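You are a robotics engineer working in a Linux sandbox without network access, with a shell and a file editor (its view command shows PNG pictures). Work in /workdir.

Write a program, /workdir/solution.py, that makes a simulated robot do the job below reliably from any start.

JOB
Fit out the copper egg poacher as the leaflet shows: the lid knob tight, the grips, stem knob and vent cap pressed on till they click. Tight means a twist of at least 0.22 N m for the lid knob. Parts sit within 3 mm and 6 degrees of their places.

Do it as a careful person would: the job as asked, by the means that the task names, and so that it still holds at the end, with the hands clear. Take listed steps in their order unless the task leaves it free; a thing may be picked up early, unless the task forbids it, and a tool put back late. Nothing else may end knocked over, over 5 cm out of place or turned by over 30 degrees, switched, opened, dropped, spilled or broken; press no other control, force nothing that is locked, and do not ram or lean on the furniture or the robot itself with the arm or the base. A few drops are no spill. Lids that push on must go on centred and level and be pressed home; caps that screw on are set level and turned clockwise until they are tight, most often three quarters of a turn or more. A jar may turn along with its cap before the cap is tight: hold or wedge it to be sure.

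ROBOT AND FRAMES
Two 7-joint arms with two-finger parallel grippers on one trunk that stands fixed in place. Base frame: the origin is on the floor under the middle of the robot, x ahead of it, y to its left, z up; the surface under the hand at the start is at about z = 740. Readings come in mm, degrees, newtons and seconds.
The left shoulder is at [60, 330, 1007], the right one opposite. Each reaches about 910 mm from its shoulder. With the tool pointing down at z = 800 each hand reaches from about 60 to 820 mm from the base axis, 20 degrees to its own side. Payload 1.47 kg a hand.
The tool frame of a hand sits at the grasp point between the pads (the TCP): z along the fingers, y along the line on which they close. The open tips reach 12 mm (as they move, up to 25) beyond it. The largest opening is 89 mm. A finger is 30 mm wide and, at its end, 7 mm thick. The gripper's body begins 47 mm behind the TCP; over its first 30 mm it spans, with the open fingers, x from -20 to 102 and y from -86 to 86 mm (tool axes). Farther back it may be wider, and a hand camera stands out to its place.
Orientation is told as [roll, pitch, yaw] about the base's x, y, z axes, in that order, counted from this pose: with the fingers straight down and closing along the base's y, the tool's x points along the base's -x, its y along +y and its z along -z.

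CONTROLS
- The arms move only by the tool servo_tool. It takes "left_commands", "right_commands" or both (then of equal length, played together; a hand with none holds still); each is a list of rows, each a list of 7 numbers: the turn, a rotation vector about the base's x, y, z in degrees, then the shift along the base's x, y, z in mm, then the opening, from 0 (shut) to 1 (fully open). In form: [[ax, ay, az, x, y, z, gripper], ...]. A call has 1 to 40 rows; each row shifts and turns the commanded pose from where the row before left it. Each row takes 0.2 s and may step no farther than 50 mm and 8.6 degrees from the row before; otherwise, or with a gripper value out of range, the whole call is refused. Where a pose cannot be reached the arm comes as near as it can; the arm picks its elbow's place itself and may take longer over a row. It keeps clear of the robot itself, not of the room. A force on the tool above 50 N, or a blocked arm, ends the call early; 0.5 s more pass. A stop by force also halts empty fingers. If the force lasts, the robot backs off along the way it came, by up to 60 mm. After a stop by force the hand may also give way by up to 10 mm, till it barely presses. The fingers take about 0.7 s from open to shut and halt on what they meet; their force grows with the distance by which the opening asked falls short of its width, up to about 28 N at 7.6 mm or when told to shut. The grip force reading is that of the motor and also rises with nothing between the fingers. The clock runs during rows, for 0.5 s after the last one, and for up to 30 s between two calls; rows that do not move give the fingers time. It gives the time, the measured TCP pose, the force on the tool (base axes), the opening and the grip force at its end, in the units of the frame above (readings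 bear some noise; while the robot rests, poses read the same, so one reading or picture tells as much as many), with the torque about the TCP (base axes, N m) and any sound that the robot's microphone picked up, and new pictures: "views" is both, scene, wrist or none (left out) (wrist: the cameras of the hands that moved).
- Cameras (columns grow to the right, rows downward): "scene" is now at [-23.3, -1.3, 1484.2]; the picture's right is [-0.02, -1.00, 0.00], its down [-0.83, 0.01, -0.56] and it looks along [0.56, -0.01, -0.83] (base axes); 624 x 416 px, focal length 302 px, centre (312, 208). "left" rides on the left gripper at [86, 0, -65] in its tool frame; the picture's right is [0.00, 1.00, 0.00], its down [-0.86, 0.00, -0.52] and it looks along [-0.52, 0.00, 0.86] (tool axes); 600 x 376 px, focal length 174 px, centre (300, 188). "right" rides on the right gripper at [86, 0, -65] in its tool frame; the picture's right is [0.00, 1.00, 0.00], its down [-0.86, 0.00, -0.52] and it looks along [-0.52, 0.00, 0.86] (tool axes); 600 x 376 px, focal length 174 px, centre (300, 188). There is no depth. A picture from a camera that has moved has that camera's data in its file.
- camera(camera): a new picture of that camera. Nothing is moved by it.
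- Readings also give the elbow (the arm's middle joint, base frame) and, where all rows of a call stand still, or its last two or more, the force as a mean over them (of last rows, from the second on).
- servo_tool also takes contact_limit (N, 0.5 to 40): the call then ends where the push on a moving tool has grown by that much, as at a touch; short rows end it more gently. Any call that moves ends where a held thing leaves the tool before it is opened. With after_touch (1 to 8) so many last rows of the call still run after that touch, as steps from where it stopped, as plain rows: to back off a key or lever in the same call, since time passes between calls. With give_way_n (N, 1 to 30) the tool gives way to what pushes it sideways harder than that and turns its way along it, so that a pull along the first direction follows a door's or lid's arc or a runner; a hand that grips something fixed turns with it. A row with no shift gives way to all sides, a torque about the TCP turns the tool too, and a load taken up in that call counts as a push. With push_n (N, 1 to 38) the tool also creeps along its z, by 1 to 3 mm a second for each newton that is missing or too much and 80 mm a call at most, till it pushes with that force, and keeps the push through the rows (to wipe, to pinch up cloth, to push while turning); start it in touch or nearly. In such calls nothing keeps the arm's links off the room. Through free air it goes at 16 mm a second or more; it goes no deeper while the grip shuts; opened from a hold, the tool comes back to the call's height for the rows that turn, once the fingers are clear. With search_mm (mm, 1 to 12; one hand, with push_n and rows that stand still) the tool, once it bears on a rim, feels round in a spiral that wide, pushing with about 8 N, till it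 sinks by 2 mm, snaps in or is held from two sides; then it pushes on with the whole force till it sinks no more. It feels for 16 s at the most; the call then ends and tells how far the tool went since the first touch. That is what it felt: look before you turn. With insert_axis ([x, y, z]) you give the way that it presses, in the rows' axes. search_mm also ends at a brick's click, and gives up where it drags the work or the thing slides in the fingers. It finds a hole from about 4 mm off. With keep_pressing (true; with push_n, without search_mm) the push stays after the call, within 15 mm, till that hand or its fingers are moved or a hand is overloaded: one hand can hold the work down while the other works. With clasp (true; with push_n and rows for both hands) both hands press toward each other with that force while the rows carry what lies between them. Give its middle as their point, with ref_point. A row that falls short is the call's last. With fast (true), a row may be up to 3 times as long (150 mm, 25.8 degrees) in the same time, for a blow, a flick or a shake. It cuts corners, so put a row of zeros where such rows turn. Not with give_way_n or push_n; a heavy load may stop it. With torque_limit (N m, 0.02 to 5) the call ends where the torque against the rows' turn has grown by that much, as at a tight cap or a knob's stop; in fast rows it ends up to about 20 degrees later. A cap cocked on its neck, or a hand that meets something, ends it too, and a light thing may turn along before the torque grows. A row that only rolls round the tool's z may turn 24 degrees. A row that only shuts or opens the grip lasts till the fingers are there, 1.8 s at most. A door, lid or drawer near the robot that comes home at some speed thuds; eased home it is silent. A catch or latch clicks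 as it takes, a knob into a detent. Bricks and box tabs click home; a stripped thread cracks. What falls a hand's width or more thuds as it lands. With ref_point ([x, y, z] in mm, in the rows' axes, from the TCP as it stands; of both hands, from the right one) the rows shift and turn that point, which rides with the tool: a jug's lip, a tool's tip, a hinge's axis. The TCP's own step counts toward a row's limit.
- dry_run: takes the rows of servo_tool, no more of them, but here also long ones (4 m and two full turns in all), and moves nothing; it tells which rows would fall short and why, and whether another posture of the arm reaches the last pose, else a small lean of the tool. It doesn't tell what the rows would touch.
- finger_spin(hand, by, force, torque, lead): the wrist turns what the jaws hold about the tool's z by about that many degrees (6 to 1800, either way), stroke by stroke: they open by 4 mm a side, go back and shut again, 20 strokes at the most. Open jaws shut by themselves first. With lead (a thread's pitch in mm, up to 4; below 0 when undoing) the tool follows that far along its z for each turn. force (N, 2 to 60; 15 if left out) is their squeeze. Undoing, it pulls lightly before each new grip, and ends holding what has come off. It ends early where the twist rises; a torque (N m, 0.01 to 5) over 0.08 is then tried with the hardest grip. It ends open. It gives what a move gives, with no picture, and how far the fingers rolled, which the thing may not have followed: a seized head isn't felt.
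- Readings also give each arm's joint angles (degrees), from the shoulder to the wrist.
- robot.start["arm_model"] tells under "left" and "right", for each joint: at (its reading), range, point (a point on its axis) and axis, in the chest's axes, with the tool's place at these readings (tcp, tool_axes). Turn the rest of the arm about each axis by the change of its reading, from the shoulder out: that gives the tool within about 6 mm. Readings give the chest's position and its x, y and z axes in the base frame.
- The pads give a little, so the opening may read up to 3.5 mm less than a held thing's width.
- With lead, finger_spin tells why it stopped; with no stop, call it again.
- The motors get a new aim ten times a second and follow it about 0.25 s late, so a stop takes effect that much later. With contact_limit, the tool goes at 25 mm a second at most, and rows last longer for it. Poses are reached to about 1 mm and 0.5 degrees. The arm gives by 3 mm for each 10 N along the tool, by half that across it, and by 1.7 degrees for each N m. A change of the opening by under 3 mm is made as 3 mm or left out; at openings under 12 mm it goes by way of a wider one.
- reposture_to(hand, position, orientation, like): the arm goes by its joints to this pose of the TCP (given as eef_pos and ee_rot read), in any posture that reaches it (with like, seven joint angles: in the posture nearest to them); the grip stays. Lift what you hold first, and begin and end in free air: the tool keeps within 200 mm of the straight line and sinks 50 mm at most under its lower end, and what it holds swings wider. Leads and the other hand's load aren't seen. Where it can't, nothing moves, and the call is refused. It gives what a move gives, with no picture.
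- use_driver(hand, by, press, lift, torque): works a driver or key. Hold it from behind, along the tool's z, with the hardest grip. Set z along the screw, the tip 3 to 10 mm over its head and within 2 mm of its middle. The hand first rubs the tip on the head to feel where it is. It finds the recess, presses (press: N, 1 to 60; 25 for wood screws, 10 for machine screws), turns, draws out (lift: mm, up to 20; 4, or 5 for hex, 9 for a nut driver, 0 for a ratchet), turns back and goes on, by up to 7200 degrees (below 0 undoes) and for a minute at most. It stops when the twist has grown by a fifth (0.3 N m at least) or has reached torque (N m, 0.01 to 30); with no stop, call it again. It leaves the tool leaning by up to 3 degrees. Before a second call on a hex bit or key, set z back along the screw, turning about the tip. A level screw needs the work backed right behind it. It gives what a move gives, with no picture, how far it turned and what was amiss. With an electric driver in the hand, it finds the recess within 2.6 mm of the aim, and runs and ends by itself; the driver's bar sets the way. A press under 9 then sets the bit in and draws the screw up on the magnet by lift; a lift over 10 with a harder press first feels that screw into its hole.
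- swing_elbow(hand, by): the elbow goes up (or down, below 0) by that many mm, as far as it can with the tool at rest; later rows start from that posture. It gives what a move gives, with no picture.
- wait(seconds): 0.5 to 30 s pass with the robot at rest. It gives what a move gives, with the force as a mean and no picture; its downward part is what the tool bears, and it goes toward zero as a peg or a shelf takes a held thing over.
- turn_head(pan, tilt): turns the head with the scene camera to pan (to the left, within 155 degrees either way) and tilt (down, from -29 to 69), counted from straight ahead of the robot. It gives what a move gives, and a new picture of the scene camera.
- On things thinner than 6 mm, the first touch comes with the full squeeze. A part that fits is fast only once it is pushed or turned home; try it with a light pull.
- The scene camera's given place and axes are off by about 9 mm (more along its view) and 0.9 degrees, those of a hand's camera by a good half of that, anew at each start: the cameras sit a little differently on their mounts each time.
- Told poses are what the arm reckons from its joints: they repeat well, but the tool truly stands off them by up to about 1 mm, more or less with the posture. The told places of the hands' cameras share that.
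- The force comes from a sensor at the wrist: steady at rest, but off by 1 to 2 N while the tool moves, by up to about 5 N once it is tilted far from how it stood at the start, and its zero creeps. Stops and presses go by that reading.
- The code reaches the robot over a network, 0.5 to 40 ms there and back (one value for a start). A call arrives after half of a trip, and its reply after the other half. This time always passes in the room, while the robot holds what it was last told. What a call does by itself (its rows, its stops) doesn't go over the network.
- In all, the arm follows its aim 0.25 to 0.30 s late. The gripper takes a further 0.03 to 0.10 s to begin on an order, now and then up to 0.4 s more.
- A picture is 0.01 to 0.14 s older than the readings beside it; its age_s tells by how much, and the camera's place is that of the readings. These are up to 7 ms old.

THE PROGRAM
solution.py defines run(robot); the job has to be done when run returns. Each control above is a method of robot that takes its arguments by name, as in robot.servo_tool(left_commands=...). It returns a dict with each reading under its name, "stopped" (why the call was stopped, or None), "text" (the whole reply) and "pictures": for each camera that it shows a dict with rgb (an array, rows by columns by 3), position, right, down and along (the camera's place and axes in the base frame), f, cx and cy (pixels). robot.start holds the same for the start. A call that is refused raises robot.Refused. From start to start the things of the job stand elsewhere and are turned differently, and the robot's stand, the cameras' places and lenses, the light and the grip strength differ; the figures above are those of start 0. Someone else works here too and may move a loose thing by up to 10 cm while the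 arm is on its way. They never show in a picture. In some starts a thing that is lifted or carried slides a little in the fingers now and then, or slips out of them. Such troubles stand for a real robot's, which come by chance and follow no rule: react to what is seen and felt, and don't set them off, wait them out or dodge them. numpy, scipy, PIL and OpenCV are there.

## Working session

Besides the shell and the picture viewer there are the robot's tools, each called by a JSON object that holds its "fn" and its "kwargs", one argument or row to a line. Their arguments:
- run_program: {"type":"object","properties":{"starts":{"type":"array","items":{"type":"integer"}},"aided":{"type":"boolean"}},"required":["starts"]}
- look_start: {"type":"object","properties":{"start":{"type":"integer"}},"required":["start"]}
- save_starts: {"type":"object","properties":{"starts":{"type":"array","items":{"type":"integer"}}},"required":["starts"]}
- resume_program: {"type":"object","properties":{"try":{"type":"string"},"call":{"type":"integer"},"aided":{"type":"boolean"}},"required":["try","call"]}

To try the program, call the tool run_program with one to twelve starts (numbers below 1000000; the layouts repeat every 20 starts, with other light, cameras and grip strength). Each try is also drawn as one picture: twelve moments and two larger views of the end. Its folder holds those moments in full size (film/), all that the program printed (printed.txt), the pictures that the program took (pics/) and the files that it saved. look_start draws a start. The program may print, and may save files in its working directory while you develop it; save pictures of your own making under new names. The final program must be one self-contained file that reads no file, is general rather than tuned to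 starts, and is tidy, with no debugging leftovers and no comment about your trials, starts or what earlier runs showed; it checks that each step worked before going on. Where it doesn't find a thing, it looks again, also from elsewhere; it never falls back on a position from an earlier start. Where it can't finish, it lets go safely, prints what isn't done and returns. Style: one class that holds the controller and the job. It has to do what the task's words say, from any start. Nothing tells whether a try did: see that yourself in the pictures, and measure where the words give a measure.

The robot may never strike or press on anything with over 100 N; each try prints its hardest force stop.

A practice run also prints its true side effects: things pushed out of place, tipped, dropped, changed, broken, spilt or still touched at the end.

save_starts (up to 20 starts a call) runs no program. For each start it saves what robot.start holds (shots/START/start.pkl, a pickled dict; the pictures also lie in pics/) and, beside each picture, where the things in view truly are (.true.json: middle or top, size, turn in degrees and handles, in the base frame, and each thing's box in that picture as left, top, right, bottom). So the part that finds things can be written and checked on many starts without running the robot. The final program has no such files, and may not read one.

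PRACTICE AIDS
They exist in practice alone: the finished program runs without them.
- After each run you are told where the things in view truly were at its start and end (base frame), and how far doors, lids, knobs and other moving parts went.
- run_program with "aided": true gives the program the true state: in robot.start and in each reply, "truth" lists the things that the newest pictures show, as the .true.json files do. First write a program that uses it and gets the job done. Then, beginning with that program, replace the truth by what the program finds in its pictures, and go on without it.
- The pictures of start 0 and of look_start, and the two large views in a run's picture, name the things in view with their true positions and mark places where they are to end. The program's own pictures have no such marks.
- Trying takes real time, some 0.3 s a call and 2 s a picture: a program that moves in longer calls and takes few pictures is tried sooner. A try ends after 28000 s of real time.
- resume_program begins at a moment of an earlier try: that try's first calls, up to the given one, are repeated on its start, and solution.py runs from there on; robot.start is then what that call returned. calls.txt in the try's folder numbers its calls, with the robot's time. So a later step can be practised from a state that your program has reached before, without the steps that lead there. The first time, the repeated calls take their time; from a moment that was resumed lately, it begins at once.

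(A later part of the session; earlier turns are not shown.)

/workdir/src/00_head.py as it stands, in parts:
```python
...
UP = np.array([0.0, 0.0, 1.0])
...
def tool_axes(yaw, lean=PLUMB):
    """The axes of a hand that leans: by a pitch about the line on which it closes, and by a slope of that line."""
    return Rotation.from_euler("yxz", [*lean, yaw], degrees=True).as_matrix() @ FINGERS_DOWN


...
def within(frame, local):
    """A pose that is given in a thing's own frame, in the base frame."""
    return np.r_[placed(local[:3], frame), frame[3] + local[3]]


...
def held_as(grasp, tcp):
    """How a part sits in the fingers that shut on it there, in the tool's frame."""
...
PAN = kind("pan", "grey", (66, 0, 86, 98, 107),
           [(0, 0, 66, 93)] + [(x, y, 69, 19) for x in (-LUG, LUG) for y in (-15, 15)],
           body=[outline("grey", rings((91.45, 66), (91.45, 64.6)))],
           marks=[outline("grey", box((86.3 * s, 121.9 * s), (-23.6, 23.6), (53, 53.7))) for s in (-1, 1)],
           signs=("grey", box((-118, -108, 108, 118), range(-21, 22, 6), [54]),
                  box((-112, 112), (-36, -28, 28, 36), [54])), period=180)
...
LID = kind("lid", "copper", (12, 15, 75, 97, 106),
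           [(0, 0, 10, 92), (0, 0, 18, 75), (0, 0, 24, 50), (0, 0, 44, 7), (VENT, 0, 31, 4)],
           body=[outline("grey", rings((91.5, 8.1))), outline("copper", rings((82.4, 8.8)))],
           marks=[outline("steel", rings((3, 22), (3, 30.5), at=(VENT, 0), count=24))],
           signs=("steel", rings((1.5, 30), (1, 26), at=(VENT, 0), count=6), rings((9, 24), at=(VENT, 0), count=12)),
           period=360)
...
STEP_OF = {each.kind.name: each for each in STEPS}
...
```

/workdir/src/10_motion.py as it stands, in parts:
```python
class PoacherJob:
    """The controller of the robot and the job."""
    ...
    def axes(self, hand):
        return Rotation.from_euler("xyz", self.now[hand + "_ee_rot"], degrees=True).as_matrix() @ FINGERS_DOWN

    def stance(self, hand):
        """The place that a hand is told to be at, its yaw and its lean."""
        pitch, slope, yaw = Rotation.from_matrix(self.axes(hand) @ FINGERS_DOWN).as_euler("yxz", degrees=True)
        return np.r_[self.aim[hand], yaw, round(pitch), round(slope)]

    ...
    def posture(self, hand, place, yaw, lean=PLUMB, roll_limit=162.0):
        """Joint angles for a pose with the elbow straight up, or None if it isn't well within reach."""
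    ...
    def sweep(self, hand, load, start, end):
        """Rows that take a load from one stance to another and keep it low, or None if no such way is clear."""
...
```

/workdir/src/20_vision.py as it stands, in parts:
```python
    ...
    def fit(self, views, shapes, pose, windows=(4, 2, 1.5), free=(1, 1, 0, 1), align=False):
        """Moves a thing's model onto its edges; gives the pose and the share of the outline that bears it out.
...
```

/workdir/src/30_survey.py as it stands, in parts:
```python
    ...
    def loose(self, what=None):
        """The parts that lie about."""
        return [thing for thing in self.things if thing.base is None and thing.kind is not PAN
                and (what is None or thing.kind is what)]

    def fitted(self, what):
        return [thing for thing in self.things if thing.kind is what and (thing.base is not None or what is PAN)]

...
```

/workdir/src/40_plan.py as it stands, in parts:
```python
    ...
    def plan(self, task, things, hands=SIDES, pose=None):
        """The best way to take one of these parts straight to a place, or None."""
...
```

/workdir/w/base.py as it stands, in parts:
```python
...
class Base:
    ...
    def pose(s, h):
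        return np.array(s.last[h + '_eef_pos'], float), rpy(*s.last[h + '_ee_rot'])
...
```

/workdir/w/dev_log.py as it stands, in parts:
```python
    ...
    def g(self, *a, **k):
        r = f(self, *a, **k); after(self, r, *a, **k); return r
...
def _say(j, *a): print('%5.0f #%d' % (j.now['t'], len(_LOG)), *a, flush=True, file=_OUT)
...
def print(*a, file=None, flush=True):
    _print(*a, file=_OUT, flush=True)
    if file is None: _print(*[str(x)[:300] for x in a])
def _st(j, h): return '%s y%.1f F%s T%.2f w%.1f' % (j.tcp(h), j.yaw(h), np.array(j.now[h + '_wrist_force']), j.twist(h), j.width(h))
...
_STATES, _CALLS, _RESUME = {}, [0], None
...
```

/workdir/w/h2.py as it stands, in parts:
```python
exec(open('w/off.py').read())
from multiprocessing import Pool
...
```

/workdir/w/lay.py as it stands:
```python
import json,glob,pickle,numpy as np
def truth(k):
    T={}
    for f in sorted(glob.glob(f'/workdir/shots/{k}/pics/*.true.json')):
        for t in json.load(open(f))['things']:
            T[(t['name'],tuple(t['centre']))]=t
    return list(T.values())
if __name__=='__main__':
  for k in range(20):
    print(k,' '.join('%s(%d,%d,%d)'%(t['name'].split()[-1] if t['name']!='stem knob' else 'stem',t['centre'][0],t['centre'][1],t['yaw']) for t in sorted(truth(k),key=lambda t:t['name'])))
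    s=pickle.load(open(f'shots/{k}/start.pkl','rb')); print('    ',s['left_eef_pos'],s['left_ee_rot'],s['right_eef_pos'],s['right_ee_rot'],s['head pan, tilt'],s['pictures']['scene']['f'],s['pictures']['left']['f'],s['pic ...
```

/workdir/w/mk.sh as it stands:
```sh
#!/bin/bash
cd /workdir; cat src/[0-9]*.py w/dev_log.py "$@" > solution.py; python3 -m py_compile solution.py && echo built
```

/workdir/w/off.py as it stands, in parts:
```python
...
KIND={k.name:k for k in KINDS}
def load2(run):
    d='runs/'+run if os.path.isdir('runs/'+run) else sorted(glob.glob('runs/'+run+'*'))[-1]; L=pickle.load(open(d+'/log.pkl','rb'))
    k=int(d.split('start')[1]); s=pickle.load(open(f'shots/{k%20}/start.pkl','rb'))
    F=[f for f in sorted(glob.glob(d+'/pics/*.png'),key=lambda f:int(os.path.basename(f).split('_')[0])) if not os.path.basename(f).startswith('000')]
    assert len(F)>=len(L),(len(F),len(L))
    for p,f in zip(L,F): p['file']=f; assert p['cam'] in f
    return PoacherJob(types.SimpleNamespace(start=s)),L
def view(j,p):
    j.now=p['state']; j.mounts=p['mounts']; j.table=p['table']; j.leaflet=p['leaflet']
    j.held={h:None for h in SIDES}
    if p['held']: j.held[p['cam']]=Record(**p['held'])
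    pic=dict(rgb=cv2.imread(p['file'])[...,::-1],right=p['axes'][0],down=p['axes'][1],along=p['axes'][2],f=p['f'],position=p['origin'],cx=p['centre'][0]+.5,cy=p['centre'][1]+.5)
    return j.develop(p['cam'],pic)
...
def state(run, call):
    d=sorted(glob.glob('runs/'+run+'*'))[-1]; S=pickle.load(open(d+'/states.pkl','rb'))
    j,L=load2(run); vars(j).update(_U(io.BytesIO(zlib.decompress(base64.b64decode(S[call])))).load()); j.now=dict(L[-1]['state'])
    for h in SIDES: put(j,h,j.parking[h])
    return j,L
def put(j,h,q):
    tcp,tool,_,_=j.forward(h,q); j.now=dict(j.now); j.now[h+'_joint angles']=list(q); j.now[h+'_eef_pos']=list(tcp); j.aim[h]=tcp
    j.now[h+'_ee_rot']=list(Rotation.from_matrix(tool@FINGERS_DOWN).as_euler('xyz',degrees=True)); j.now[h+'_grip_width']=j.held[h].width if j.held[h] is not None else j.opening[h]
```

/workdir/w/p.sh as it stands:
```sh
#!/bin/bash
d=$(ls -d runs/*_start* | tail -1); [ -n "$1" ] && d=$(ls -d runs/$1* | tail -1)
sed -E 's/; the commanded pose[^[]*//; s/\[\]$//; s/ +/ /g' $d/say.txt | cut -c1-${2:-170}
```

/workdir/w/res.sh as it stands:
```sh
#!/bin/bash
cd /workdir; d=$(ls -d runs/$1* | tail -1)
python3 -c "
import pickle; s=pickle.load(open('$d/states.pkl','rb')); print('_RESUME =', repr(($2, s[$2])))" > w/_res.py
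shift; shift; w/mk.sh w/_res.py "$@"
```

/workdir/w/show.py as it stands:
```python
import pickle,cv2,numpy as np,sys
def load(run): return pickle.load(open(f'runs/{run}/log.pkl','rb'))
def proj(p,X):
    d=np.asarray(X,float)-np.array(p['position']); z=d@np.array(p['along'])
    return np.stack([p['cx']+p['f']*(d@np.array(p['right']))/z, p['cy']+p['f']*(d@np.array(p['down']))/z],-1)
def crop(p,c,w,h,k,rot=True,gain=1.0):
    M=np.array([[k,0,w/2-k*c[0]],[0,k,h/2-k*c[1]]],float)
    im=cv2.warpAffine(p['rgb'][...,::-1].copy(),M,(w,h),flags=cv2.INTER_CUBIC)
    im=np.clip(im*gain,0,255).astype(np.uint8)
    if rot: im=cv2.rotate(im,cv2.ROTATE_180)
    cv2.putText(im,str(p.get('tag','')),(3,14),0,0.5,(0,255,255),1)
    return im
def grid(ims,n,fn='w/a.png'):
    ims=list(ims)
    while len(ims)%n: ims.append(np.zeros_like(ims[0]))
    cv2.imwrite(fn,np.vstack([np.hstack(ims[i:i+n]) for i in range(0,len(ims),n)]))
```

{"fn": "run_program", "kwargs": {
  "starts": [10,11,12,13],
  "aided": true
}}

```text
start 10: the program ran to its end; ended at 1111 s after 510 calls; force stops 0; side effects: none; picture: runs/042_start10/film.png
truly, at the start (base frame, mm): copper pan middle [401.0, 31.0, 773.0], turned -92.0 degrees; cup rack middle [509.0, 451.0, 752.0], turned 82.0 degrees; egg cup middle [243.0, 115.0, 761.0], turned 155.0 degrees; egg cup middle [341.0, 368.0, 761.0], turned 140.0 degrees; egg cup middle [557.0, 283.0, 761.0], turned -78.0 degrees; egg cup middle [322.0, 238.0, 761.0], turned -79.0 degrees; copper lid middle [530.0, -343.0, 762.0], turned -44.0 degrees; brass knob collar middle [464.0, -136.0, 744.0], turned 179.0 degrees; side grip middle [243.0, 342.0, 747.0], turned 64.0 degrees; side grip middle [336.0, -414.0, 747.0], turned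 -16.0 degrees; stem knob middle [552.0, 134.0, 747.0], turned -172.0 degrees; lid knob middle [236.0, -216.0, 753.0], turned -174.0 degrees; vent cap middle [211.0, -323.0, 747.0], turned -19.0 degrees; leaflet middle [742.0, 26.0, 873.0], turned -92.0 degrees
truly, at the end (base frame, mm): copper pan middle [402.0, 29.0, 773.0], turned -94.0 degrees; copper lid middle [403.0, 28.0, 822.0], turned -87.0 degrees; brass knob collar middle [402.0, 28.0, 828.0], turned -148.0 degrees; side grip middle [409.0, 140.0, 802.0], turned 87.0 degrees; side grip middle [394.0, -83.0, 802.0], turned 85.0 degrees; lid knob middle [403.0, 28.0, 846.0], turned -157.0 degrees; vent cap middle [405.0, -14.0, 831.0], turned -17.0 degrees; stitched buffing mop middle [580.0, -740.0, 1111.0], turned 170.0 degrees
setback: there is no clear way for the right hand
setback: the rack slipped out of the left hand
setback: the stem knob slipped out of the left hand
setback: the lid slipped out of the right hand
the poacher is fitted out
cpu 108

start 11: the program ran to its end; ended at 1452 s after 717 calls; force stops 0; side effects: none; picture: runs/042_start11/film.png
truly, at the start (base frame, mm): copper pan middle [406.0, -80.0, 773.0], turned -92.0 degrees; cup rack middle [478.0, 219.0, 752.0], turned -98.0 degrees; egg cup middle [249.0, -116.0, 761.0], turned 82.0 degrees; egg cup middle [282.0, 205.0, 761.0], turned 12.0 degrees; egg cup middle [308.0, 359.0, 761.0], turned 111.0 degrees; egg cup middle [322.0, 110.0, 761.0], turned 64.0 degrees; copper lid middle [586.0, -415.0, 762.0], turned 75.0 degrees; brass knob collar middle [363.0, -264.0, 744.0], turned 13.0 degrees; side grip middle [263.0, 16.0, 747.0], turned -78.0 degrees; side grip middle [553.0,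 -195.0, 747.0], turned 1.0 degrees; stem knob middle [213.0, 290.0, 747.0], turned -175.0 degrees; lid knob middle [258.0, -187.0, 753.0], turned -83.0 degrees; vent cap middle [395.0, -383.0, 747.0], turned 84.0 degrees; leaflet middle [701.0, 18.0, 873.0], turned -90.0 degrees
truly, at the end (base frame, mm): copper pan middle [406.0, -79.0, 773.0], turned -91.0 degrees; cup rack middle [407.0, -79.0, 794.0], turned -91.0 degrees; egg cup middle [373.0, -44.0, 782.0], turned 134.0 degrees; egg cup middle [440.0, -114.0, 782.0], turned -46.0 degrees; egg cup middle [371.0, -112.0, 782.0], turned -134.0 degrees; egg cup middle [442.0, -46.0, 782.0], turned 44.0 degrees; copper lid middle [408.0, -80.0, 822.0], turned -91.0 degrees; brass knob collar middle [408.0, -80.0, 828.0], turned 15.0 degrees; side grip middle [407.0, 33.0, 802.0], turned -91.0 degrees; side grip middle [404.0, -191.0, 802.0], turned 88.0 degrees; stem knob middle [407.0, -79.0, 805.0], turned 153.0 degrees; lid knob middle [408.0, -80.0, 846.0], turned -102.0 degrees; vent cap middle [407.0, -122.0, 831.0], turned 113.0 degrees
setback: the side grip slipped out of the right hand
setback: the right hand missed the side grip
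setback: the side grip slipped out of the right hand
setback: the side grip slipped out of the right hand
setback: the egg cup slipped out of the left hand
setback: the egg cup slipped out of the left hand
setback: the collar slipped out of the right hand
the poacher is fitted out
cpu 151

start 12: the program ran to its end; ended at 1377 s after 655 calls; force stops 0; side effects: none; picture: runs/042_start12/film.png
truly, at the start (base frame, mm): copper pan middle [465.0, 30.0, 773.0], turned -90.0 degrees; cup rack middle [588.0, 306.0, 752.0], turned -97.0 degrees; egg cup middle [390.0, 545.0, 761.0], turned 141.0 degrees; egg cup middle [419.0, 232.0, 761.0], turned 8.0 degrees; egg cup middle [308.0, 423.0, 761.0], turned -58.0 degrees; egg cup middle [606.0, 87.0, 761.0], turned -60.0 degrees; copper lid middle [524.0, -301.0, 762.0], turned -78.0 degrees; brass knob collar middle [405.0, -459.0, 744.0], turned 154.0 degrees; side grip middle [324.0, 12.0, 747.0], turned 97.0 degrees; side grip middle [280.0, -190.0, 747.0], turned 153.0 degrees; stem knob middle [394.0, 395.0, 747.0], turned 56.0 degrees; lid knob middle [300.0, -51.0, 753.0], turned 177.0 degrees; vent cap middle [340.0, -190.0, 747.0], turned 166.0 degrees
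truly, at the end (base frame, mm): copper pan middle [462.0, 27.0, 773.0], turned -89.0 degrees; copper lid middle [463.0, 26.0, 822.0], turned -87.0 degrees; brass knob collar middle [464.0, 26.0, 828.0], turned -131.0 degrees; side grip middle [461.0, 139.0, 802.0], turned 91.0 degrees; side grip middle [463.0, -85.0, 802.0], turned 90.0 degrees; lid knob middle [463.0, 26.0, 846.0], turned -162.0 degrees; vent cap middle [466.0, -16.0, 831.0], turned 169.0 degrees
setback: the rack slipped out of the left hand
setback: the rack slipped out of the left hand
setback: the stem knob slipped out of the left hand
setback: the stem knob slipped out of the left hand
setback: the egg cup slipped out of the left hand
setback: the egg cup slipped out of the left hand
setback: the collar slipped out of the right hand
the poacher is fitted out
cpu 154

start 13: the program ran to its end; ended at 1610 s after 822 calls; force stops 0; side effects: none; picture: runs/042_start13/film.png
truly, at the start (base frame, mm): copper pan middle [565.0, -20.0, 773.0], turned -90.0 degrees; cup rack middle [723.0, 330.0, 752.0], turned 164.0 degrees; egg cup middle [398.0, 159.0, 761.0], turned -12.0 degrees; egg cup middle [519.0, 339.0, 761.0], turned -1.0 degrees; egg cup middle [423.0, 420.0, 761.0], turned 15.0 degrees; egg cup middle [560.0, 178.0, 761.0], turned 46.0 degrees; copper lid middle [576.0, -376.0, 762.0], turned -89.0 degrees; brass knob collar middle [467.0, -199.0, 744.0], turned -91.0 degrees; side grip middle [369.0, -38.0, 747.0], turned -174.0 degrees; side grip middle [403.0, 32.0, 747.0], turned 68.0 degrees; stem knob middle [459.0, 229.0, 747.0], turned -137.0 degrees; lid knob middle [436.0, -33.0, 753.0], turned -78.0 degrees; vent cap middle [545.0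, -183.0, 747.0], turned -148.0 degrees
truly, at the end (base frame, mm): copper pan middle [660.0, 205.0, 773.0], turned -96.0 degrees; cup rack middle [660.0, 203.0, 794.0], turned 174.0 degrees; egg cup middle [691.0, 166.0, 782.0], turned -50.0 degrees; egg cup middle [698.0, 233.0, 782.0], turned 39.0 degrees; egg cup middle [630.0, 239.0, 782.0], turned 125.0 degrees; egg cup middle [624.0, 172.0, 782.0], turned -142.0 degrees; copper lid middle [628.0, -22.0, 762.0], turned -99.0 degrees; brass knob collar middle [467.0, -199.0, 744.0], turned -91.0 degrees; side grip middle [671.0, 316.0, 802.0], turned -95.0 degrees; side grip middle [649.0, 93.0, 802.0], turned 84.0 degrees; stem knob middle [660.0, 203.0, 805.0], turned -143.0 degrees; lid knob middle [431.0, -26.0, 753.0], turned -80.0 degrees
setback: the side grip slipped out of the left hand
setback: the side grip slipped out of the left hand
setback: the rack slipped out of the left hand
while looking for the rack: the left hand can't get a look at [868. 114. 886.]
while looking for the rack: the right hand can't get a look at [964. -30. 802.]
setback: the egg cup slipped out of the left hand
setback: the egg cup slipped out of the left hand
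setback: the egg cup slipped out of the right hand
setback: the egg cup slipped out of the left hand
setback: the lid slipped out of the right hand
setback: the right hand missed the egg cup
setback: the left hand missed the egg cup
setback: the left hand missed the egg cup
setback: the left hand missed the egg cup
setback: the left hand missed the egg cup
setback: the left hand missed the egg cup
setback: the left hand missed the egg cup
not fitted: 1 x egg cup, 1 x lid, 1 x collar, 1 x lid knob, 1 x vent cap
cpu 250
```

```bash
cd /workdir; w/p.sh 042_start10 200 | sed -n '/INJECT lid/,$p' | head -48; echo; w/p.sh 042_start13 200 | grep -vE "poacher \[| in \[|pressed|survey" | sed -n '/INJECT lid\|lid slipped/,$p' | head -50
```

```text
 678 #106 INJECT lid [399.6 31.5 873.2]
setback: the lid slipped out of the right hand
 680 #106 == lid call 319 lost lid
 698 #110 leads lid [448. -18. 746. 0.46] [404.25 23.37 818. 0.42] [364. -54. 746. 0.38] [424. 78. 746. 0.23]
 713 #116 identify lid [448. -18. 746.] [414. -3. 807. 273. -3. -1.] tilt 3 sc 0.70 true err [ 0.7 -0.3 0.5] tilt 3
 713 #116 == lid call 343
 730 #116 took lid right [414.13 -3.3 806.53 273. -2.64 -1.09] yaw -248 lean 0 0 off [ 1.38 -0. 50.27] w 14.0
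 738 #116 set down [ 380. -280. 740. -87.] yaw -248 pitch -3
 738 #116 == lid call 351 lost lid
 752 #120 leads lid [ 388. -294. 746. 0.47] [ 352. -246. 818. 0.14] [ 424. -210. 746. 0.08] [424. 6. 746. 0.04]
 769 #126 identify lid [ 388. -294. 746.] [ 380. -280. 740. 276. 0. 0.] tilt 0 sc 0.96 true err [0.5 0.1 0.3] tilt 0
 769 #126 == lid call 372
 786 #128 poacher [400.04 31.37 740. 89.27] d [-0.22 -0. 0. 0.49] 0.71
 786 #128 sits egg cup [ 0.1 -1.1 0. 3. ] 0.68 true [-0.7 0.5 0.4 2. ]
 786 #128 sits egg cup [-1.2 -0.1 0. 0. ] 0.66 true [-0.5 0.7 0.4 2. ]
 786 #128 sits egg cup [-0.9 -0.1 0. -1.5] 0.65 true [-0.5 0.3 0.4 1. ]
 786 #128 sits egg cup [-0.1 -0.7 0. 0. ] 0.64 true [ 0.7 -0.5 0.4 0. ]
 804 #130 took lid right [ 380.34 -279.82 740. 277.47] yaw 210 lean 0 0 off [ 0.21 -0. 50. ] w 14.0
 812 #131 in [ 0.16 -0.29 0. ] F [ 0.4 -0.1 -2.9] j3 22
 824 #133 poacher [400.03 31.09 800. 269.28] d [-0.01 -0.28 0. 0.01] 0.91
 824 #133 sits lid [0.1 0.5 0. 0.1] 0.91 true [0. 0. 0. 1.]
 824 #133 == collar call 393
 833 #135 poacher [400.19 31.2 800. 269.25] d [ 0.16 0.11 0. -0.01] 0.96
 855 #137 took collar right [ 464.13 -136.18 740. 2.77] yaw 150 lean 0 0 off [-0.17 -0. 24.5 ] w 42.0
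 863 #138 in [0.14 0.1 0.3 ] F [ 0.2 -0.4 0.4] j3 11
 874 #140 poacher [400.12 31.19 800. 269.29] d [-0.06 -0.01 0. 0.04] 0.94
 874 #140 sits collar [-0.3 -0.2 0. 0. ] 0.78 true [ 0. 0. 0.2 -0.7]
 874 #140 == lid knob call 417
 886 #142 poacher [398.58 30.71 800. 270.36] d [-1.54 -0.49 0. 1.07] 0.96
 905 #144 took lid knob left [ 234.17 -215.22 740. -3.59] yaw 120 lean 0 0 off [-0.63 0. 33.8 ] w 34.0
 929 #145 SEARCH [ 3.4 -1.6 -6. ] [-2.5 5.4 7.5] None 
 929 #145 in [ 3.28 -1.3 3.3 ] F [-2.5 5.4 7.5] j3 -9
 1027 #145 tighten False (-0.01, 15) [401.4 28.5 863.5] y-99.7 F[-2.9 1.5 14.4] T0.25 w33.2
 1039 #145 tighten True (-0.01, 18) [401.5 28.2 863.5] y-82.0 F[-3.9 2.5 16.8] T0.28 w33.6
 1039 #145 screwed [401.5 28.2 863.5] y-82.0 F[-3.9 2.5 16.8] T0.28 w33.6
 1052 #147 poacher [401.01 27.43 800. 273.1 ] d [ 2.43 -3.28 0. 2.74] 0.95
 1052 #147 == vent cap call 484
 1061 #149 poacher [401.19 27.29 800. 272.87] d [ 0.18 -0.14 0. -0.22] 0.95
 1084 #151 took vent cap left [ 209.58 -321.76 740. 0. ] yaw 90 lean 0 0 off [-0.04 0. 27. ] w 14.8
 1092 #152 ! stopped in row 3 (left hand): it sank and bears again, or is held from two sides[] [404.1, -13.4, 851.2]
 1097 #152 SEARCH [ 0.2 1.1 -6.4] [-0.5 0.6 -1. ] stopped in row 3 (left hand): it sank and bears again, or is held from two sides['stopped in row 3 (left hand): it sank and bears again, or is held fr
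 1097 #152 in [ 0.8 1.3 -0.1] F [-0.5 0.6 -1. ] j3 -1
 1097 #152 pressed [404.1 -13.4 851.2] y92.5 F[-0.5 0.6 -1. ] T-0.02 w14.8
 1108 #154 poacher [401.38 27.77 800. 273.17] d [0.19 0.48 0. 0.3 ] 0.91
the poacher is fitted out
cpu 108

setback: the lid slipped out of the right hand
 1265 #223 == lid call 640 lost lid
 1281 #227 leads lid [640. -30. 746. 0.48] [630.3 3.85 830. 0.2 ] [556. 6. 746. 0.08] [642.3 63.85 746. 0.04]
 1299 #233 identify lid [640. -30. 746.] [629. -22. 740. 261. -0. -0.] tilt 0 sc 0.95 true err [ 0.9 -0.3 0.3] tilt 0
 1299 #233 == lid call 664
 1299 #233 made room for lid
 1299 #233 == egg cup call 664
 1322 #233 MISS [668.79 -47.49 818.06] yaw -228 lean 0 -0 width 14 last ('short by', array([ 0.11, -0.11, -1.06]), 'w', 0.0)
setback: the right hand missed the egg cup
 1322 #233 == egg cup call 670 lost egg cup
 1337 #237 leads egg cup [616. 198. 770. 0.27] [690.3 135.85 806. 0.26] [688. 186. 770. 0.25] [630.3 135.85 806. 0.23]
 1356 #243 identify egg cup [616. 198. 770.] [624. 172. 762. 218. -0. -0.] tilt 0 sc 0.72 true err [ 0.1 -0.9 1.4] tilt 0
 1356 #243 == egg cup call 692
 1377 #243 MISS [624.03 172.12 800.26] yaw -86 lean 0 0 width 55.5 last ('short by', array([ 0.17, -0.02, 24.24]))
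setback: the left hand missed the egg cup
 1377 #243 == egg cup call 696 lost egg cup
 1388 #247 leads egg cup [628. 258. 770. 0.29] [616. 174. 770. 0.28] [700. 162. 770. 0.26] [712. 246. 770. 0.24]
 1404 #253 identify egg cup [628. 258. 770.] [631. 239. 762. 126. -1. -0.] tilt 1 sc 0.81 true err [0.6 0.1 1.3] tilt 0
 1404 #253 == egg cup call 717
 1424 #253 MISS [630.59 239.13 800.25] yaw -258 lean 0 0 width 55.5 last ('short by', array([ 0.81, -0.23, 6.15]))
setback: the left hand missed the egg cup
 1424 #253 == egg cup call 721 lost egg cup
 1435 #257 leads egg cup [616. 246. 770. 0.27] [616. 162. 770. 0.27] [700. 234. 770. 0.26] [712. 150. 770. 0.24]
 1451 #263 identify egg cup [616. 246. 770.] [631. 239. 762. 126. -0. -0.] tilt 0 sc 0.76 true err [ 0.5 -0. 1.5] tilt 0
 1451 #263 == egg cup call 742
 1472 #263 MISS [615.79 259.2 816.36] yaw -234 lean 0 0 width 14 last ('short by', array([ 0.31, -0.3 , 14.54]))
setback: the left hand missed the egg cup
 1472 #263 == egg cup call 746 lost egg cup
 1482 #267 leads egg cup [616. 246. 770. 0.28] [616. 162. 770. 0.27] [712. 234. 770. 0.25] [700. 150. 770. 0.25]
 1500 #273 identify egg cup [616. 246. 770.] [630. 239. 763. 485. 0. 0.] tilt 0 sc 0.75 true err [ 0.3 -0.1 1.8] tilt 0
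 1500 #273 == egg cup call 767
 1521 #273 MISS [630.36 238.88 800.75] yaw -202 lean 0 -0 width 55.5 last ('short by', array([ 0.74, -0.38, 5.85]))
setback: the left hand missed the egg cup
 1521 #273 == egg cup call 771 lost egg cup
 1534 #277 leads egg cup [616. 246. 770. 0.27] [616. 162. 770. 0.27] [700. 246. 770. 0.26] [700. 150. 770. 0.24]
 1550 #283 identify egg cup [616. 246. 770.] [630. 239. 763. 127. -1. 0.] tilt 1 sc 0.77 true err [0.5 0.1 1.5] tilt 0
 1550 #283 == egg cup call 792
 1568 #283 MISS [630.53 239.11 800.44] yaw 71 lean 0 0 width 55.5 last ('short by', array([ 0.57, -0.31, 30.16]))
setback: the left hand missed the egg cup
 1568 #283 == egg cup call 796 lost egg cup
 1578 #287 leads egg cup [616. 246. 770. 0.28] [616. 162. 770. 0.26] [712. 246. 770. 0.25] [700. 150. 770. 0.24]
 1589 #293 identify egg cup [616. 246. 770.] [630. 239. 762. 126. -0. -0.] tilt 0 sc 0.81 true err [ 0.4 -0.1 1.3] tilt 0
 1589 #293 == egg cup call 817
 1608 #293 MISS [615.86 259.33 816.21] yaw -234 lean 0 0 width 14 last ('short by', array([ 0.34, 0.17, 14.89]))
setback: the left hand missed the egg cup
not fitted: 1 x egg cup, 1 x lid, 1 x collar, 1 x lid knob, 1 x vent cap
cpu 250
```

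```bash
cd /workdir; w/p.sh 042_start13 190 | grep -vE " in \[|pressed|survey|leads|sits" | sed -n '1,/INJECT lid\|lid slipped/p' | grep -vE "d \[ ?-?0\.[0-9]* +-?0\.[0-9]* +0\. +-?0\.[0-9]* *\]" | tail -62
```

```text
 417 #80 == side grip call 227
 446 #84 took side grip right [ 485.3 -101.78 740. 115.75] yaw 296 lean 0 0 off [ 0.02 0. 24.5 ] w 55.9
 453 #85 ! stopped in row 3 (right hand): it sank and bears again, or is held from two sides[] [621.6, -110.6, 821.5]
 458 #85 SEARCH [ 1. 2.8 -2.4] [-0.2 0.1 0.5] stopped in row 3 (right hand): it sank and bears again, or is held from two sides['stopped in row 3 (right hand): it sank and bears again, or is
 469 #87 poacher [626.24 -0.19 740. 87.74] d [ 1.12 1.88 0. -0.05] 0.80
 469 #87 == rack call 250
 497 #91 took rack left [723.77 329.58 740. 74.48] yaw 150 lean 0 0 off [-0.04 0. 30.2 ] w 12.7
 499 #91 INJECT rack [669.4 226.2 848.7]
setback: the rack slipped out of the left hand
 501 #91 == rack call 266 lost rack
while looking for the rack: the left hand can't get a look at [868. 114. 886.]
while looking for the rack: the right hand can't get a look at [964. -30. 802.]
 535 #101 identify rack [688. 270. 746.] [697. 276. 741. 164. 0. 0.] tilt 0 sc 0.85 true err [ 0.9 -1. 0.6] tilt 0
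 535 #101 == rack call 289
 567 #105 took rack left [696.52 275.79 740. 74.23] yaw 150 lean 0 0 off [-0.12 0. 30.3 ] w 12.7
 587 #108 == stem knob call 310
 614 #112 took stem knob left [460.06 228.67 740. -12.64] yaw 120 lean 0 0 off [-0.11 -0. 27.5 ] w 19.5
 634 #115 == egg cup call 332
 661 #119 took egg cup left [399.26 158.39 740. 348.14] yaw 528 lean 0 0 off [-17.79 -0. 55. ] w 14.0
 664 #119 INJECT egg cup [570.2 86.9 878.4]
setback: the egg cup slipped out of the left hand
 666 #119 == egg cup call 347 lost egg cup
 694 #129 identify egg cup [532. 114. 770.] [537. 116. 741. 371. 0. -1.] tilt 1 sc 0.86 true err [ 0.4 -0.3 1.2] tilt 0
 694 #129 == egg cup call 368
 722 #133 took egg cup left [423.39 419.3 740. 18.03] yaw 198 lean 0 0 off [-17.88 0. 54.9 ] w 14.0
 725 #133 INJECT egg cup [580.5 156.2 877.4]
setback: the egg cup slipped out of the left hand
 727 #133 == egg cup call 383 lost egg cup
 755 #143 identify egg cup [520. 222. 758.] [532. 214. 742. 48. -4. -2.] tilt 5 sc 0.82 true err [ 0.4 -0.6 1.1] tilt 5
 755 #143 == egg cup call 404
 783 #147 took egg cup left [520. 338.46 740. 1.99] yaw 182 lean 0 0 off [-18.22 0. 54.6 ] w 14.0
 804 #150 == egg cup call 425
 837 #154 took egg cup right [536.54 116.25 740. 11.51] yaw 192 lean 0 0 off [-17.9 -0. 55.3] w 14.0
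 840 #154 INJECT egg cup [671.9 -51.1 874.7]
setback: the egg cup slipped out of the right hand
 842 #154 == egg cup call 441 lost egg cup
 872 #164 identify egg cup [654. -32. 770.] [669. -46. 780. -48. -22. -28.] tilt 36 sc 0.71 true err [-0.3 0.1 1.3] tilt 35
 872 #164 == egg cup call 462
 895 #164 took egg cup right [669.24 -45.56 780.2 -48.18 -22.41 -27.69] yaw -219 lean 0 0 off [26.51 0. 32.6 ] w 55.1
 905 #164 set down [425.53 109.57 740.02 -48.18 -1.02 -1.26] yaw -219 pitch -34
 905 #164 == egg cup call 470 lost egg cup
 940 #174 identify egg cup [424. 114. 770.] [427. 109. 741. -50. -0. -0.] tilt 0 sc 0.98 true err [ 1.1 -0.4 1.2] tilt 0
 940 #174 == egg cup call 493
 976 #178 took egg cup right [426.91 108.79 740. 308.34] yaw 488 lean 0 0 off [-17.91 0. 54.8 ] w 14.0
 996 #181 == egg cup call 515
 1027 #185 took egg cup left [531.8 214.92 740. 52.26] yaw 52 lean 0 0 off [17.89 -0. 55.4 ] w 14.3
 1048 #188 == egg cup call 537
 1074 #192 took egg cup left [564.18 174.57 740. 47.81] yaw 228 lean 0 0 off [-17.78 -0. 55.3 ] w 14.0
 1080 #192 INJECT egg cup [578.5 -46.2 875.1]
setback: the egg cup slipped out of the left hand
 1083 #192 == egg cup call 552 lost egg cup
 1115 #202 identify egg cup [582. -33. 794.] [583. -42. 779. 227. -21. 22.] tilt 30 sc 0.86 true err [0.9 0.3 1.2] tilt 31
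 1115 #202 == egg cup call 574
 1143 #202 took egg cup left [583.23 -41.92 779.02 227.5 -20.59 22.08] yaw 43 lean 0 0 off [19.45 -0. 34.08] w 55.6
 1152 #202 set down [ 485. -100. 740. -132.5] yaw 43 pitch -30
 1152 #202 == egg cup call 583 lost egg cup
 1181 #212 identify egg cup [ 484. -102. 770.] [ 485. -100. 742. -132. 0. -0.] tilt 0 sc 0.89 true err [ 0. -0.2 1.9] tilt 0
 1181 #212 == egg cup call 604
 1213 #216 took egg cup right [ 484.98 -100.37 740. 228.45] yaw 228 lean 0 0 off [18.07 -0. 54.5 ] w 14.0
 1232 #219 == lid call 625
 1259 #223 took lid right [ 576.58 -376.03 740. 270. ] yaw 210 lean 0 0 off [ 0.07 0. 50.1 ] w 14.0
setback: the lid slipped out of the right hand
```

View /workdir/runs/042_start13/film.png

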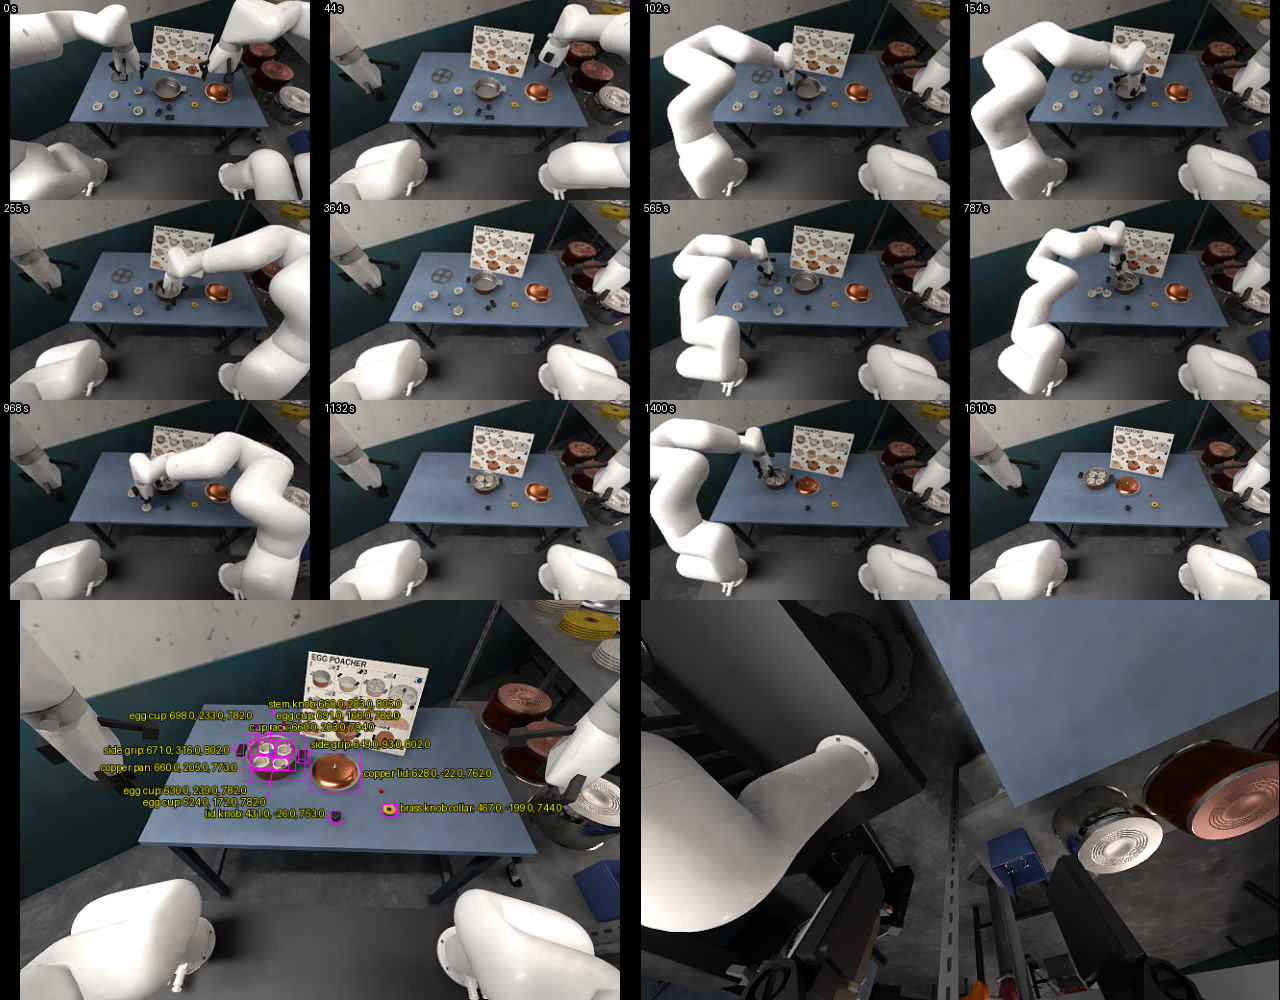

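```bash
cd /workdir; sed -n '632,642p' runs/042_start13/calls.txt; w/p.sh 042_start13 300 | grep -A3 "took lid"; cat > w/t.py <<'E'
exec(open('w/off.py').read())
j,L=state('042_start13',625); h='right'
lid=j.loose(LID)[0]; lid.pose=np.array([576.58,-376.03,740,270.]); pl=j.plan(STEP_OF['lid'],[lid],[h]); g=pl.grasp; print(g.yaw,pl.yaw,g.place)
load=j.held[h]=held_as(g,g.place); put(j,h,j.posture(h,g.place,g.yaw))
goal=within(j.fitted(PAN)[0].pose,pl.place); seat=goal[:3]-tool_axes(pl.yaw)@load.offset
m=j.sweep(h,load,j.stance(h),np.r_[seat+24*UP,pl.yaw,0,0]); print(np.c_[np.cumsum(m[:,2]),np.cumsum(m[:,3:],0)+lid.pose[:3]].round())
E
OMP_NUM_THREADS=1 python3 w/t.py
```

```text
632 1246.7 s camera
633 1251.0 s reposture_to
634 1251.0 s camera
635 1252.5 s reposture_to
636 1257.8 s servo_tool
637 1259.0 s servo_tool
638 1262.5 s servo_tool
639 1263.6 s servo_tool
640 1264.8 s servo_tool
641 1267.4 s reposture_to
642 1268.3 s servo_tool
 1259 #223 took lid right [ 576.58 -376.03 740. 270. ] yaw 210 lean 0 0 off [ 0.07 0. 50.1 ] w 14.0
setback: the lid slipped out of the right hand
 1265 #223 == lid call 640 lost lid
 1281 #227 leads lid [640. -30. 746. 0.48] [630.3 3.85 830. 0.2 ] [556. 6. 746. 0.08] [642.3 63.85 746. 0.04]
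210 207.78680351594437 [ 576.58 -376.03  789.96]
[[   0.  577. -376.  752.]
 [   0.  577. -376.  752.]
 [  -0.  577. -339.  752.]
 [  -0.  576. -307.  765.]
 [  -1.  577. -281.  792.]
 [  -1.  579. -254.  817.]
 [  -1.  583. -218.  821.]
 [  -1.  590. -182.  821.]
 [  -2.  598. -146.  821.]
 [  -2.  607. -110.  824.]
 [  -2.  615.  -74.  824.]
 [  -2.  621.  -37.  824.]
 [  -2.  626.   -1.  824.]
 [  -2.  626.   -1.  824.]]
```

```bash
cd /workdir; cat >> w/t.py <<'E'
open('solution.py','w').write('''
import numpy as np
M=%r
def run(robot):
    r=robot.servo_tool(right_commands=[m+[0.] for m in M[:6]],views='both')
    print(r['right_eef_pos'],r['right_grip_width'],r['right_wrist_force'],r['right_torque'],r['stopped'],[(t['name'],t['centre'],t['tilt']) for t in r['truth'] if 'copper' in t['name']])
    for k in (6,7,8):
        r=robot.servo_tool(right_commands=[M[k]+[0.]],views='wrist')
        print(r['right_eef_pos'],r['right_grip_width'],r['right_wrist_force'],r['stopped'],[(t['name'],t['centre'],t['tilt']) for t in r['truth'] if 'copper' in t['name']])
'''%m.round(2).tolist())
E
OMP_NUM_THREADS=1 python3 w/t.py >/dev/null
```

```text
(no output)
```

{"fn": "resume_program", "kwargs": {
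  "try": "042_start13",
  "call": 637,
  "aided": true
}}

```text
start 13: the program ran to its end; ended at 1265 s after 4 calls; force stops 0; side effects: pan lid is still touched; picture: runs/043_start13/film.png
truly, at the start (base frame, mm): copper pan middle [565.0, -20.0, 773.0], turned -90.0 degrees; cup rack middle [723.0, 330.0, 752.0], turned 164.0 degrees; egg cup middle [398.0, 159.0, 761.0], turned -12.0 degrees; egg cup middle [519.0, 339.0, 761.0], turned -1.0 degrees; egg cup middle [423.0, 420.0, 761.0], turned 15.0 degrees; egg cup middle [560.0, 178.0, 761.0], turned 46.0 degrees; copper lid middle [576.0, -376.0, 762.0], turned -89.0 degrees; brass knob collar middle [467.0, -199.0, 744.0], turned -91.0 degrees; side grip middle [369.0, -38.0, 747.0], turned -174.0 degrees; side grip middle [403.0, 32.0, 747.0], turned 68.0 degrees; stem knob middle [459.0, 229.0, 747.0], turned -137.0 degrees; lid knob middle [436.0, -33.0, 753.0], turned -78.0 degrees; vent cap middle [545.0, -183.0, 747.0], turned -148.0 degrees
truly, at the end (base frame, mm): copper pan middle [635.0, 59.0, 773.0], turned -97.0 degrees; cup rack middle [636.0, 58.0, 794.0], turned 173.0 degrees; egg cup middle [665.0, 19.0, 782.0], turned -51.0 degrees; egg cup middle [674.0, 86.0, 782.0], turned 37.0 degrees; egg cup middle [606.0, 95.0, 782.0], turned 123.0 degrees; egg cup middle [598.0, 28.0, 782.0], turned -142.0 degrees; copper lid middle [597.0, -147.0, 829.0], turned -87.0 degrees; brass knob collar middle [467.0, -199.0, 744.0], turned -91.0 degrees; side grip middle [649.0, 170.0, 802.0], turned -96.0 degrees; side grip middle [622.0, -52.0, 802.0], turned 83.0 degrees; stem knob middle [636.0, 58.0, 805.0], turned -144.0 degrees; lid knob middle [431.0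, -26.0, 753.0], turned -80.0 degrees; vent cap middle [545.0, -183.0, 747.0], turned -148.0 degrees; leaflet middle [863.0, -106.0, 873.0], turned -105.0 degrees
[578.4, -252.8, 866.7] 5.7 [0.1, -0.1, -2.4] [0.0, -0.02, -0.02] None [('copper pan', [626.0, 0.0, 773.0], 0), ('copper lid', [578.0, -253.0, 825.0], 0)]
[583.4, -218.7, 870.7] 5.7 [0.0, -0.7, -2.9] None [('copper pan', [626.0, 0.0, 773.0], 0), ('copper lid', [583.0, -219.0, 829.0], 0)]
[590.2, -182.5, 870.9] 5.7 [-0.4, -1.8, -2.8] None [('copper pan', [630.0, 22.0, 773.0], 0), ('copper lid', [589.0, -183.0, 829.0], 2)]
[598.8, -145.5, 870.8] 5.7 [-0.2, -0.4, -2.7] None [('copper pan', [635.0, 59.0, 773.0], 0), ('copper lid', [597.0, -147.0, 829.0], 3)]
```

```bash
cd /workdir; cat > w/t.py <<'E'
exec(open('w/off.py').read())
j,L=load2('042_start10'); print(L[-1]['mounts'])
for ks,name,pose in (((138,139),'lid',[400.1,31.2,800,269.3]),((140,141),'lid',[400.1,31.2,800,269.3]),((142,143),'lid knob',[235,-215.5,740,0])):
    what=KIND[name]; sh=STEP_OF[name].seated if name=='lid' else what.body
    V=[view(j,L[k]) for k in ks]
    for k,v in zip(ks,V):
        s=L[k]['state']; h=v.camera
        print(k,h,'cam',v.origin.round(),'yaw %.0f'%s[h+'_ee_rot'][2],np.round(s[h+'_joint angles']),j.fit([v],sh,np.array(pose),(4,2,1.5))[0])
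    print('  both',j.fit(V,sh,np.array(pose),(7,3,1.5,1.5),align=True),[(v.origin-L[k]['origin'])@v.axes.T for k,v in zip(ks,V)])
    print('  ',[(t['name'],t['centre']) for t in L[ks[0]]['truth'] if name.split()[-1] in t['name']])
print(np.round(L[144]['state']['left_joint angles']),L[144]['state']['left_ee_rot'],L[144]['state']['left_eef_pos'])
E
OMP_NUM_THREADS=1 python3 w/t.py; grep -h SEARCH runs/04[02]*/say.txt | cut -c1-70 | paste - - 
```

```text
{'scene': array([3.52, 2.12, 5.38, 0.32, 0.11, 0.85]), 'left': array([-4.58, -4.02,  3.99,  0.03,  0.02,  0.9 ]), 'right': array([-3.41, -3.77,  3.45, -0.22,  0.14,  0.51])}
138 right cam [314.  32. 983.] yaw -1 [  45.    8.    2.  116.   -0.   56. -132.] [400.12  31.2  800.   269.19]
139 right cam [487.  30. 984.] yaw 179 [ 45.   8.   2. 116.  -0.  56.  48.] [400.03  31.2  800.   269.55]
  both (array([400.12,  31.19, 800.  , 269.29]), np.float64(0.9433198380566802)) [array([-0.02,  0.14, -0.8 ]), array([-0.02,  0.14, -0.8 ])]
   [('copper lid', [400.0, 31.0, 822.0]), ('lid knob', [236.0, -216.0, 753.0])]
140 left cam [325.  74. 984.] yaw -31 [  35.   -0.    6.  125.   -0.   55. -169.] [398.21  30.97 800.   270.56]
141 left cam [474. -14. 983.] yaw 149 [ 33.   0.   8. 125.   0.  55.  10.] [398.89  30.47 800.   270.42]
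  both (array([398.58,  30.71, 800.  , 270.36]), np.float64(0.9592233009708738)) [array([-0.05,  0.41, -0.02]), array([-0.05,  0.41, -0.02])]
   [('copper lid', [400.0, 31.0, 822.0]), ('lid knob', [236.0, -216.0, 753.0])]
142 left cam [ 192. -141.  906.] yaw -60 [  72.   28.    0.  101.   -0.   51. -168.] [ 233.   -214.2   740.      3.17]
143 left cam [ 278. -290.  905.] yaw 120 [ 72.  27.   0. 102.  -0.  51.  12.] [ 235.36 -216.3   740.      0.56]
  both (array([ 234.17, -215.25,  740.  ,   -0.53]), np.float64(0.9802631578947368)) [array([ 0.46,  1.3 , -0.18]), array([ 0.46,  1.3 , -0.18])]
   [('brass knob collar', [400.0, 31.0, 828.0]), ('lid knob', [236.0, -216.0, 753.0])]
[ 53.   3. -12. 128.   1.  50.  11.] [0.0, -0.1, 150.5] [399.4, 30.7, 887.0]
  147 #24     SEARCH [-2.2 -1.1 -6.7] [ 0.  -0.2  0.9] stopped in row 	  122 #20     SEARCH [-2.1 -0.2 -5.5] [ 0.3 -1.8  6.6] None []
  182 #27     SEARCH [-2.3  4.5 -6.6] [ 0.  -0.2  0.7] stopped in row 	  291 #41     SEARCH [-0.2  2.4 -6.5] [ 0.2 -0.6 -0.9] stopped in row 
  120 #20     SEARCH [ 1.4 -3.3 -5.4] [1.4 3.4 6.2] None []	  221 #29     SEARCH [ 1.8 -3.2 -5.5] [2.3 2.1 5.2] None []
  379 #49     SEARCH [-0.4  0.2 -6.5] [0.9 0.2 1.7] stopped in row 3 (	 1150 #148     SEARCH [-0.5 -0.1 -6.5] [ 0.1  0.6 -0.1] stopped in row
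  229 #33     SEARCH [-1.2  0.2 -5.7] [-0.5 -5.2  7.2] None []	  929 #145     SEARCH [ 3.4 -1.6 -6. ] [-2.5  5.4  7.5] None []
 1097 #152     SEARCH [ 0.2  1.1 -6.4] [-0.5  0.6 -1. ] stopped in row	  458 #85     SEARCH [ 1.   2.8 -2.4] [-0.2  0.1  0.5] stopped in row 
```

```bash
cd /workdir; cat > w/dev_s.py <<'E'

_n3 = PoacherJob.note
def _n4(j, h, reply, aim=None):
    r = _n3(j, h, reply, aim)
    if _CALLS[0] > 430 and _CALLS[0] < 462:
        T = j.robot._r.camera(camera='scene')['truth']
        _say(j, _CALLS[0], _st(j, h), 'aim', j.aim[h][:2], [(t['centre'][:2], t['yaw']) for t in T if t['name'] in ('copper pan', 'copper lid')])
    if _CALLS[0] >= 462: raise KeyError
    return r
PoacherJob.note = _n4
E
w/res.sh 042_start10 417 w/dev_s.py
```

```text
built
```

{"fn": "resume_program", "kwargs": {
  "try": "042_start10",
  "call": 417,
  "aided": true
}}

```text
start 10: the program ran to its end; ended at 1007 s after 75 calls; force stops 0; side effects: pan knob is still touched; picture: runs/044_start10/film.png
truly, at the start (base frame, mm): copper pan middle [401.0, 31.0, 773.0], turned -92.0 degrees; cup rack middle [509.0, 451.0, 752.0], turned 82.0 degrees; egg cup middle [243.0, 115.0, 761.0], turned 155.0 degrees; egg cup middle [341.0, 368.0, 761.0], turned 140.0 degrees; egg cup middle [557.0, 283.0, 761.0], turned -78.0 degrees; egg cup middle [322.0, 238.0, 761.0], turned -79.0 degrees; copper lid middle [530.0, -343.0, 762.0], turned -44.0 degrees; brass knob collar middle [464.0, -136.0, 744.0], turned 179.0 degrees; side grip middle [243.0, 342.0, 747.0], turned 64.0 degrees; side grip middle [336.0, -414.0, 747.0], turned -16.0 degrees; stem knob middle [552.0, 134.0, 747.0], turned -172.0 degrees; lid knob middle [236.0, -216.0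, 753.0], turned -174.0 degrees; vent cap middle [211.0, -323.0, 747.0], turned -19.0 degrees; leaflet middle [742.0, 26.0, 873.0], turned -92.0 degrees
truly, at the end (base frame, mm): copper pan middle [400.0, 31.0, 773.0], turned -91.0 degrees; copper lid middle [401.0, 29.0, 822.0], turned -91.0 degrees; brass knob collar middle [400.0, 29.0, 828.0], turned -153.0 degrees; side grip middle [402.0, 143.0, 802.0], turned 90.0 degrees; side grip middle [398.0, -81.0, 802.0], turned 88.0 degrees; lid knob middle [401.0, 29.0, 846.0], turned -158.0 degrees; vent cap middle [211.0, -323.0, 747.0], turned -19.0 degrees; leaflet middle [742.0, 26.0, 873.0], turned -92.0 degrees; stitched buffing mop middle [580.0, -740.0, 1111.0], turned 170.0 degrees
Traceback (most recent call last):
  File "solution.py", line 492, in servo
    return self.play(hand, np.array([np.r_[0, 0, turn, shift] / count] * count + [np.zeros(6)] * rest), **options)
           ~~~~~~~~~^^^^^^^^^^^^^^^^^^^^^^^^^^^^^^^^^^^^^^^^^^^^^^^^^^^^^^^^^^^^^^^^^^^^^^^^^^^^^^^^^^^^^^^^^
cpu 3
```

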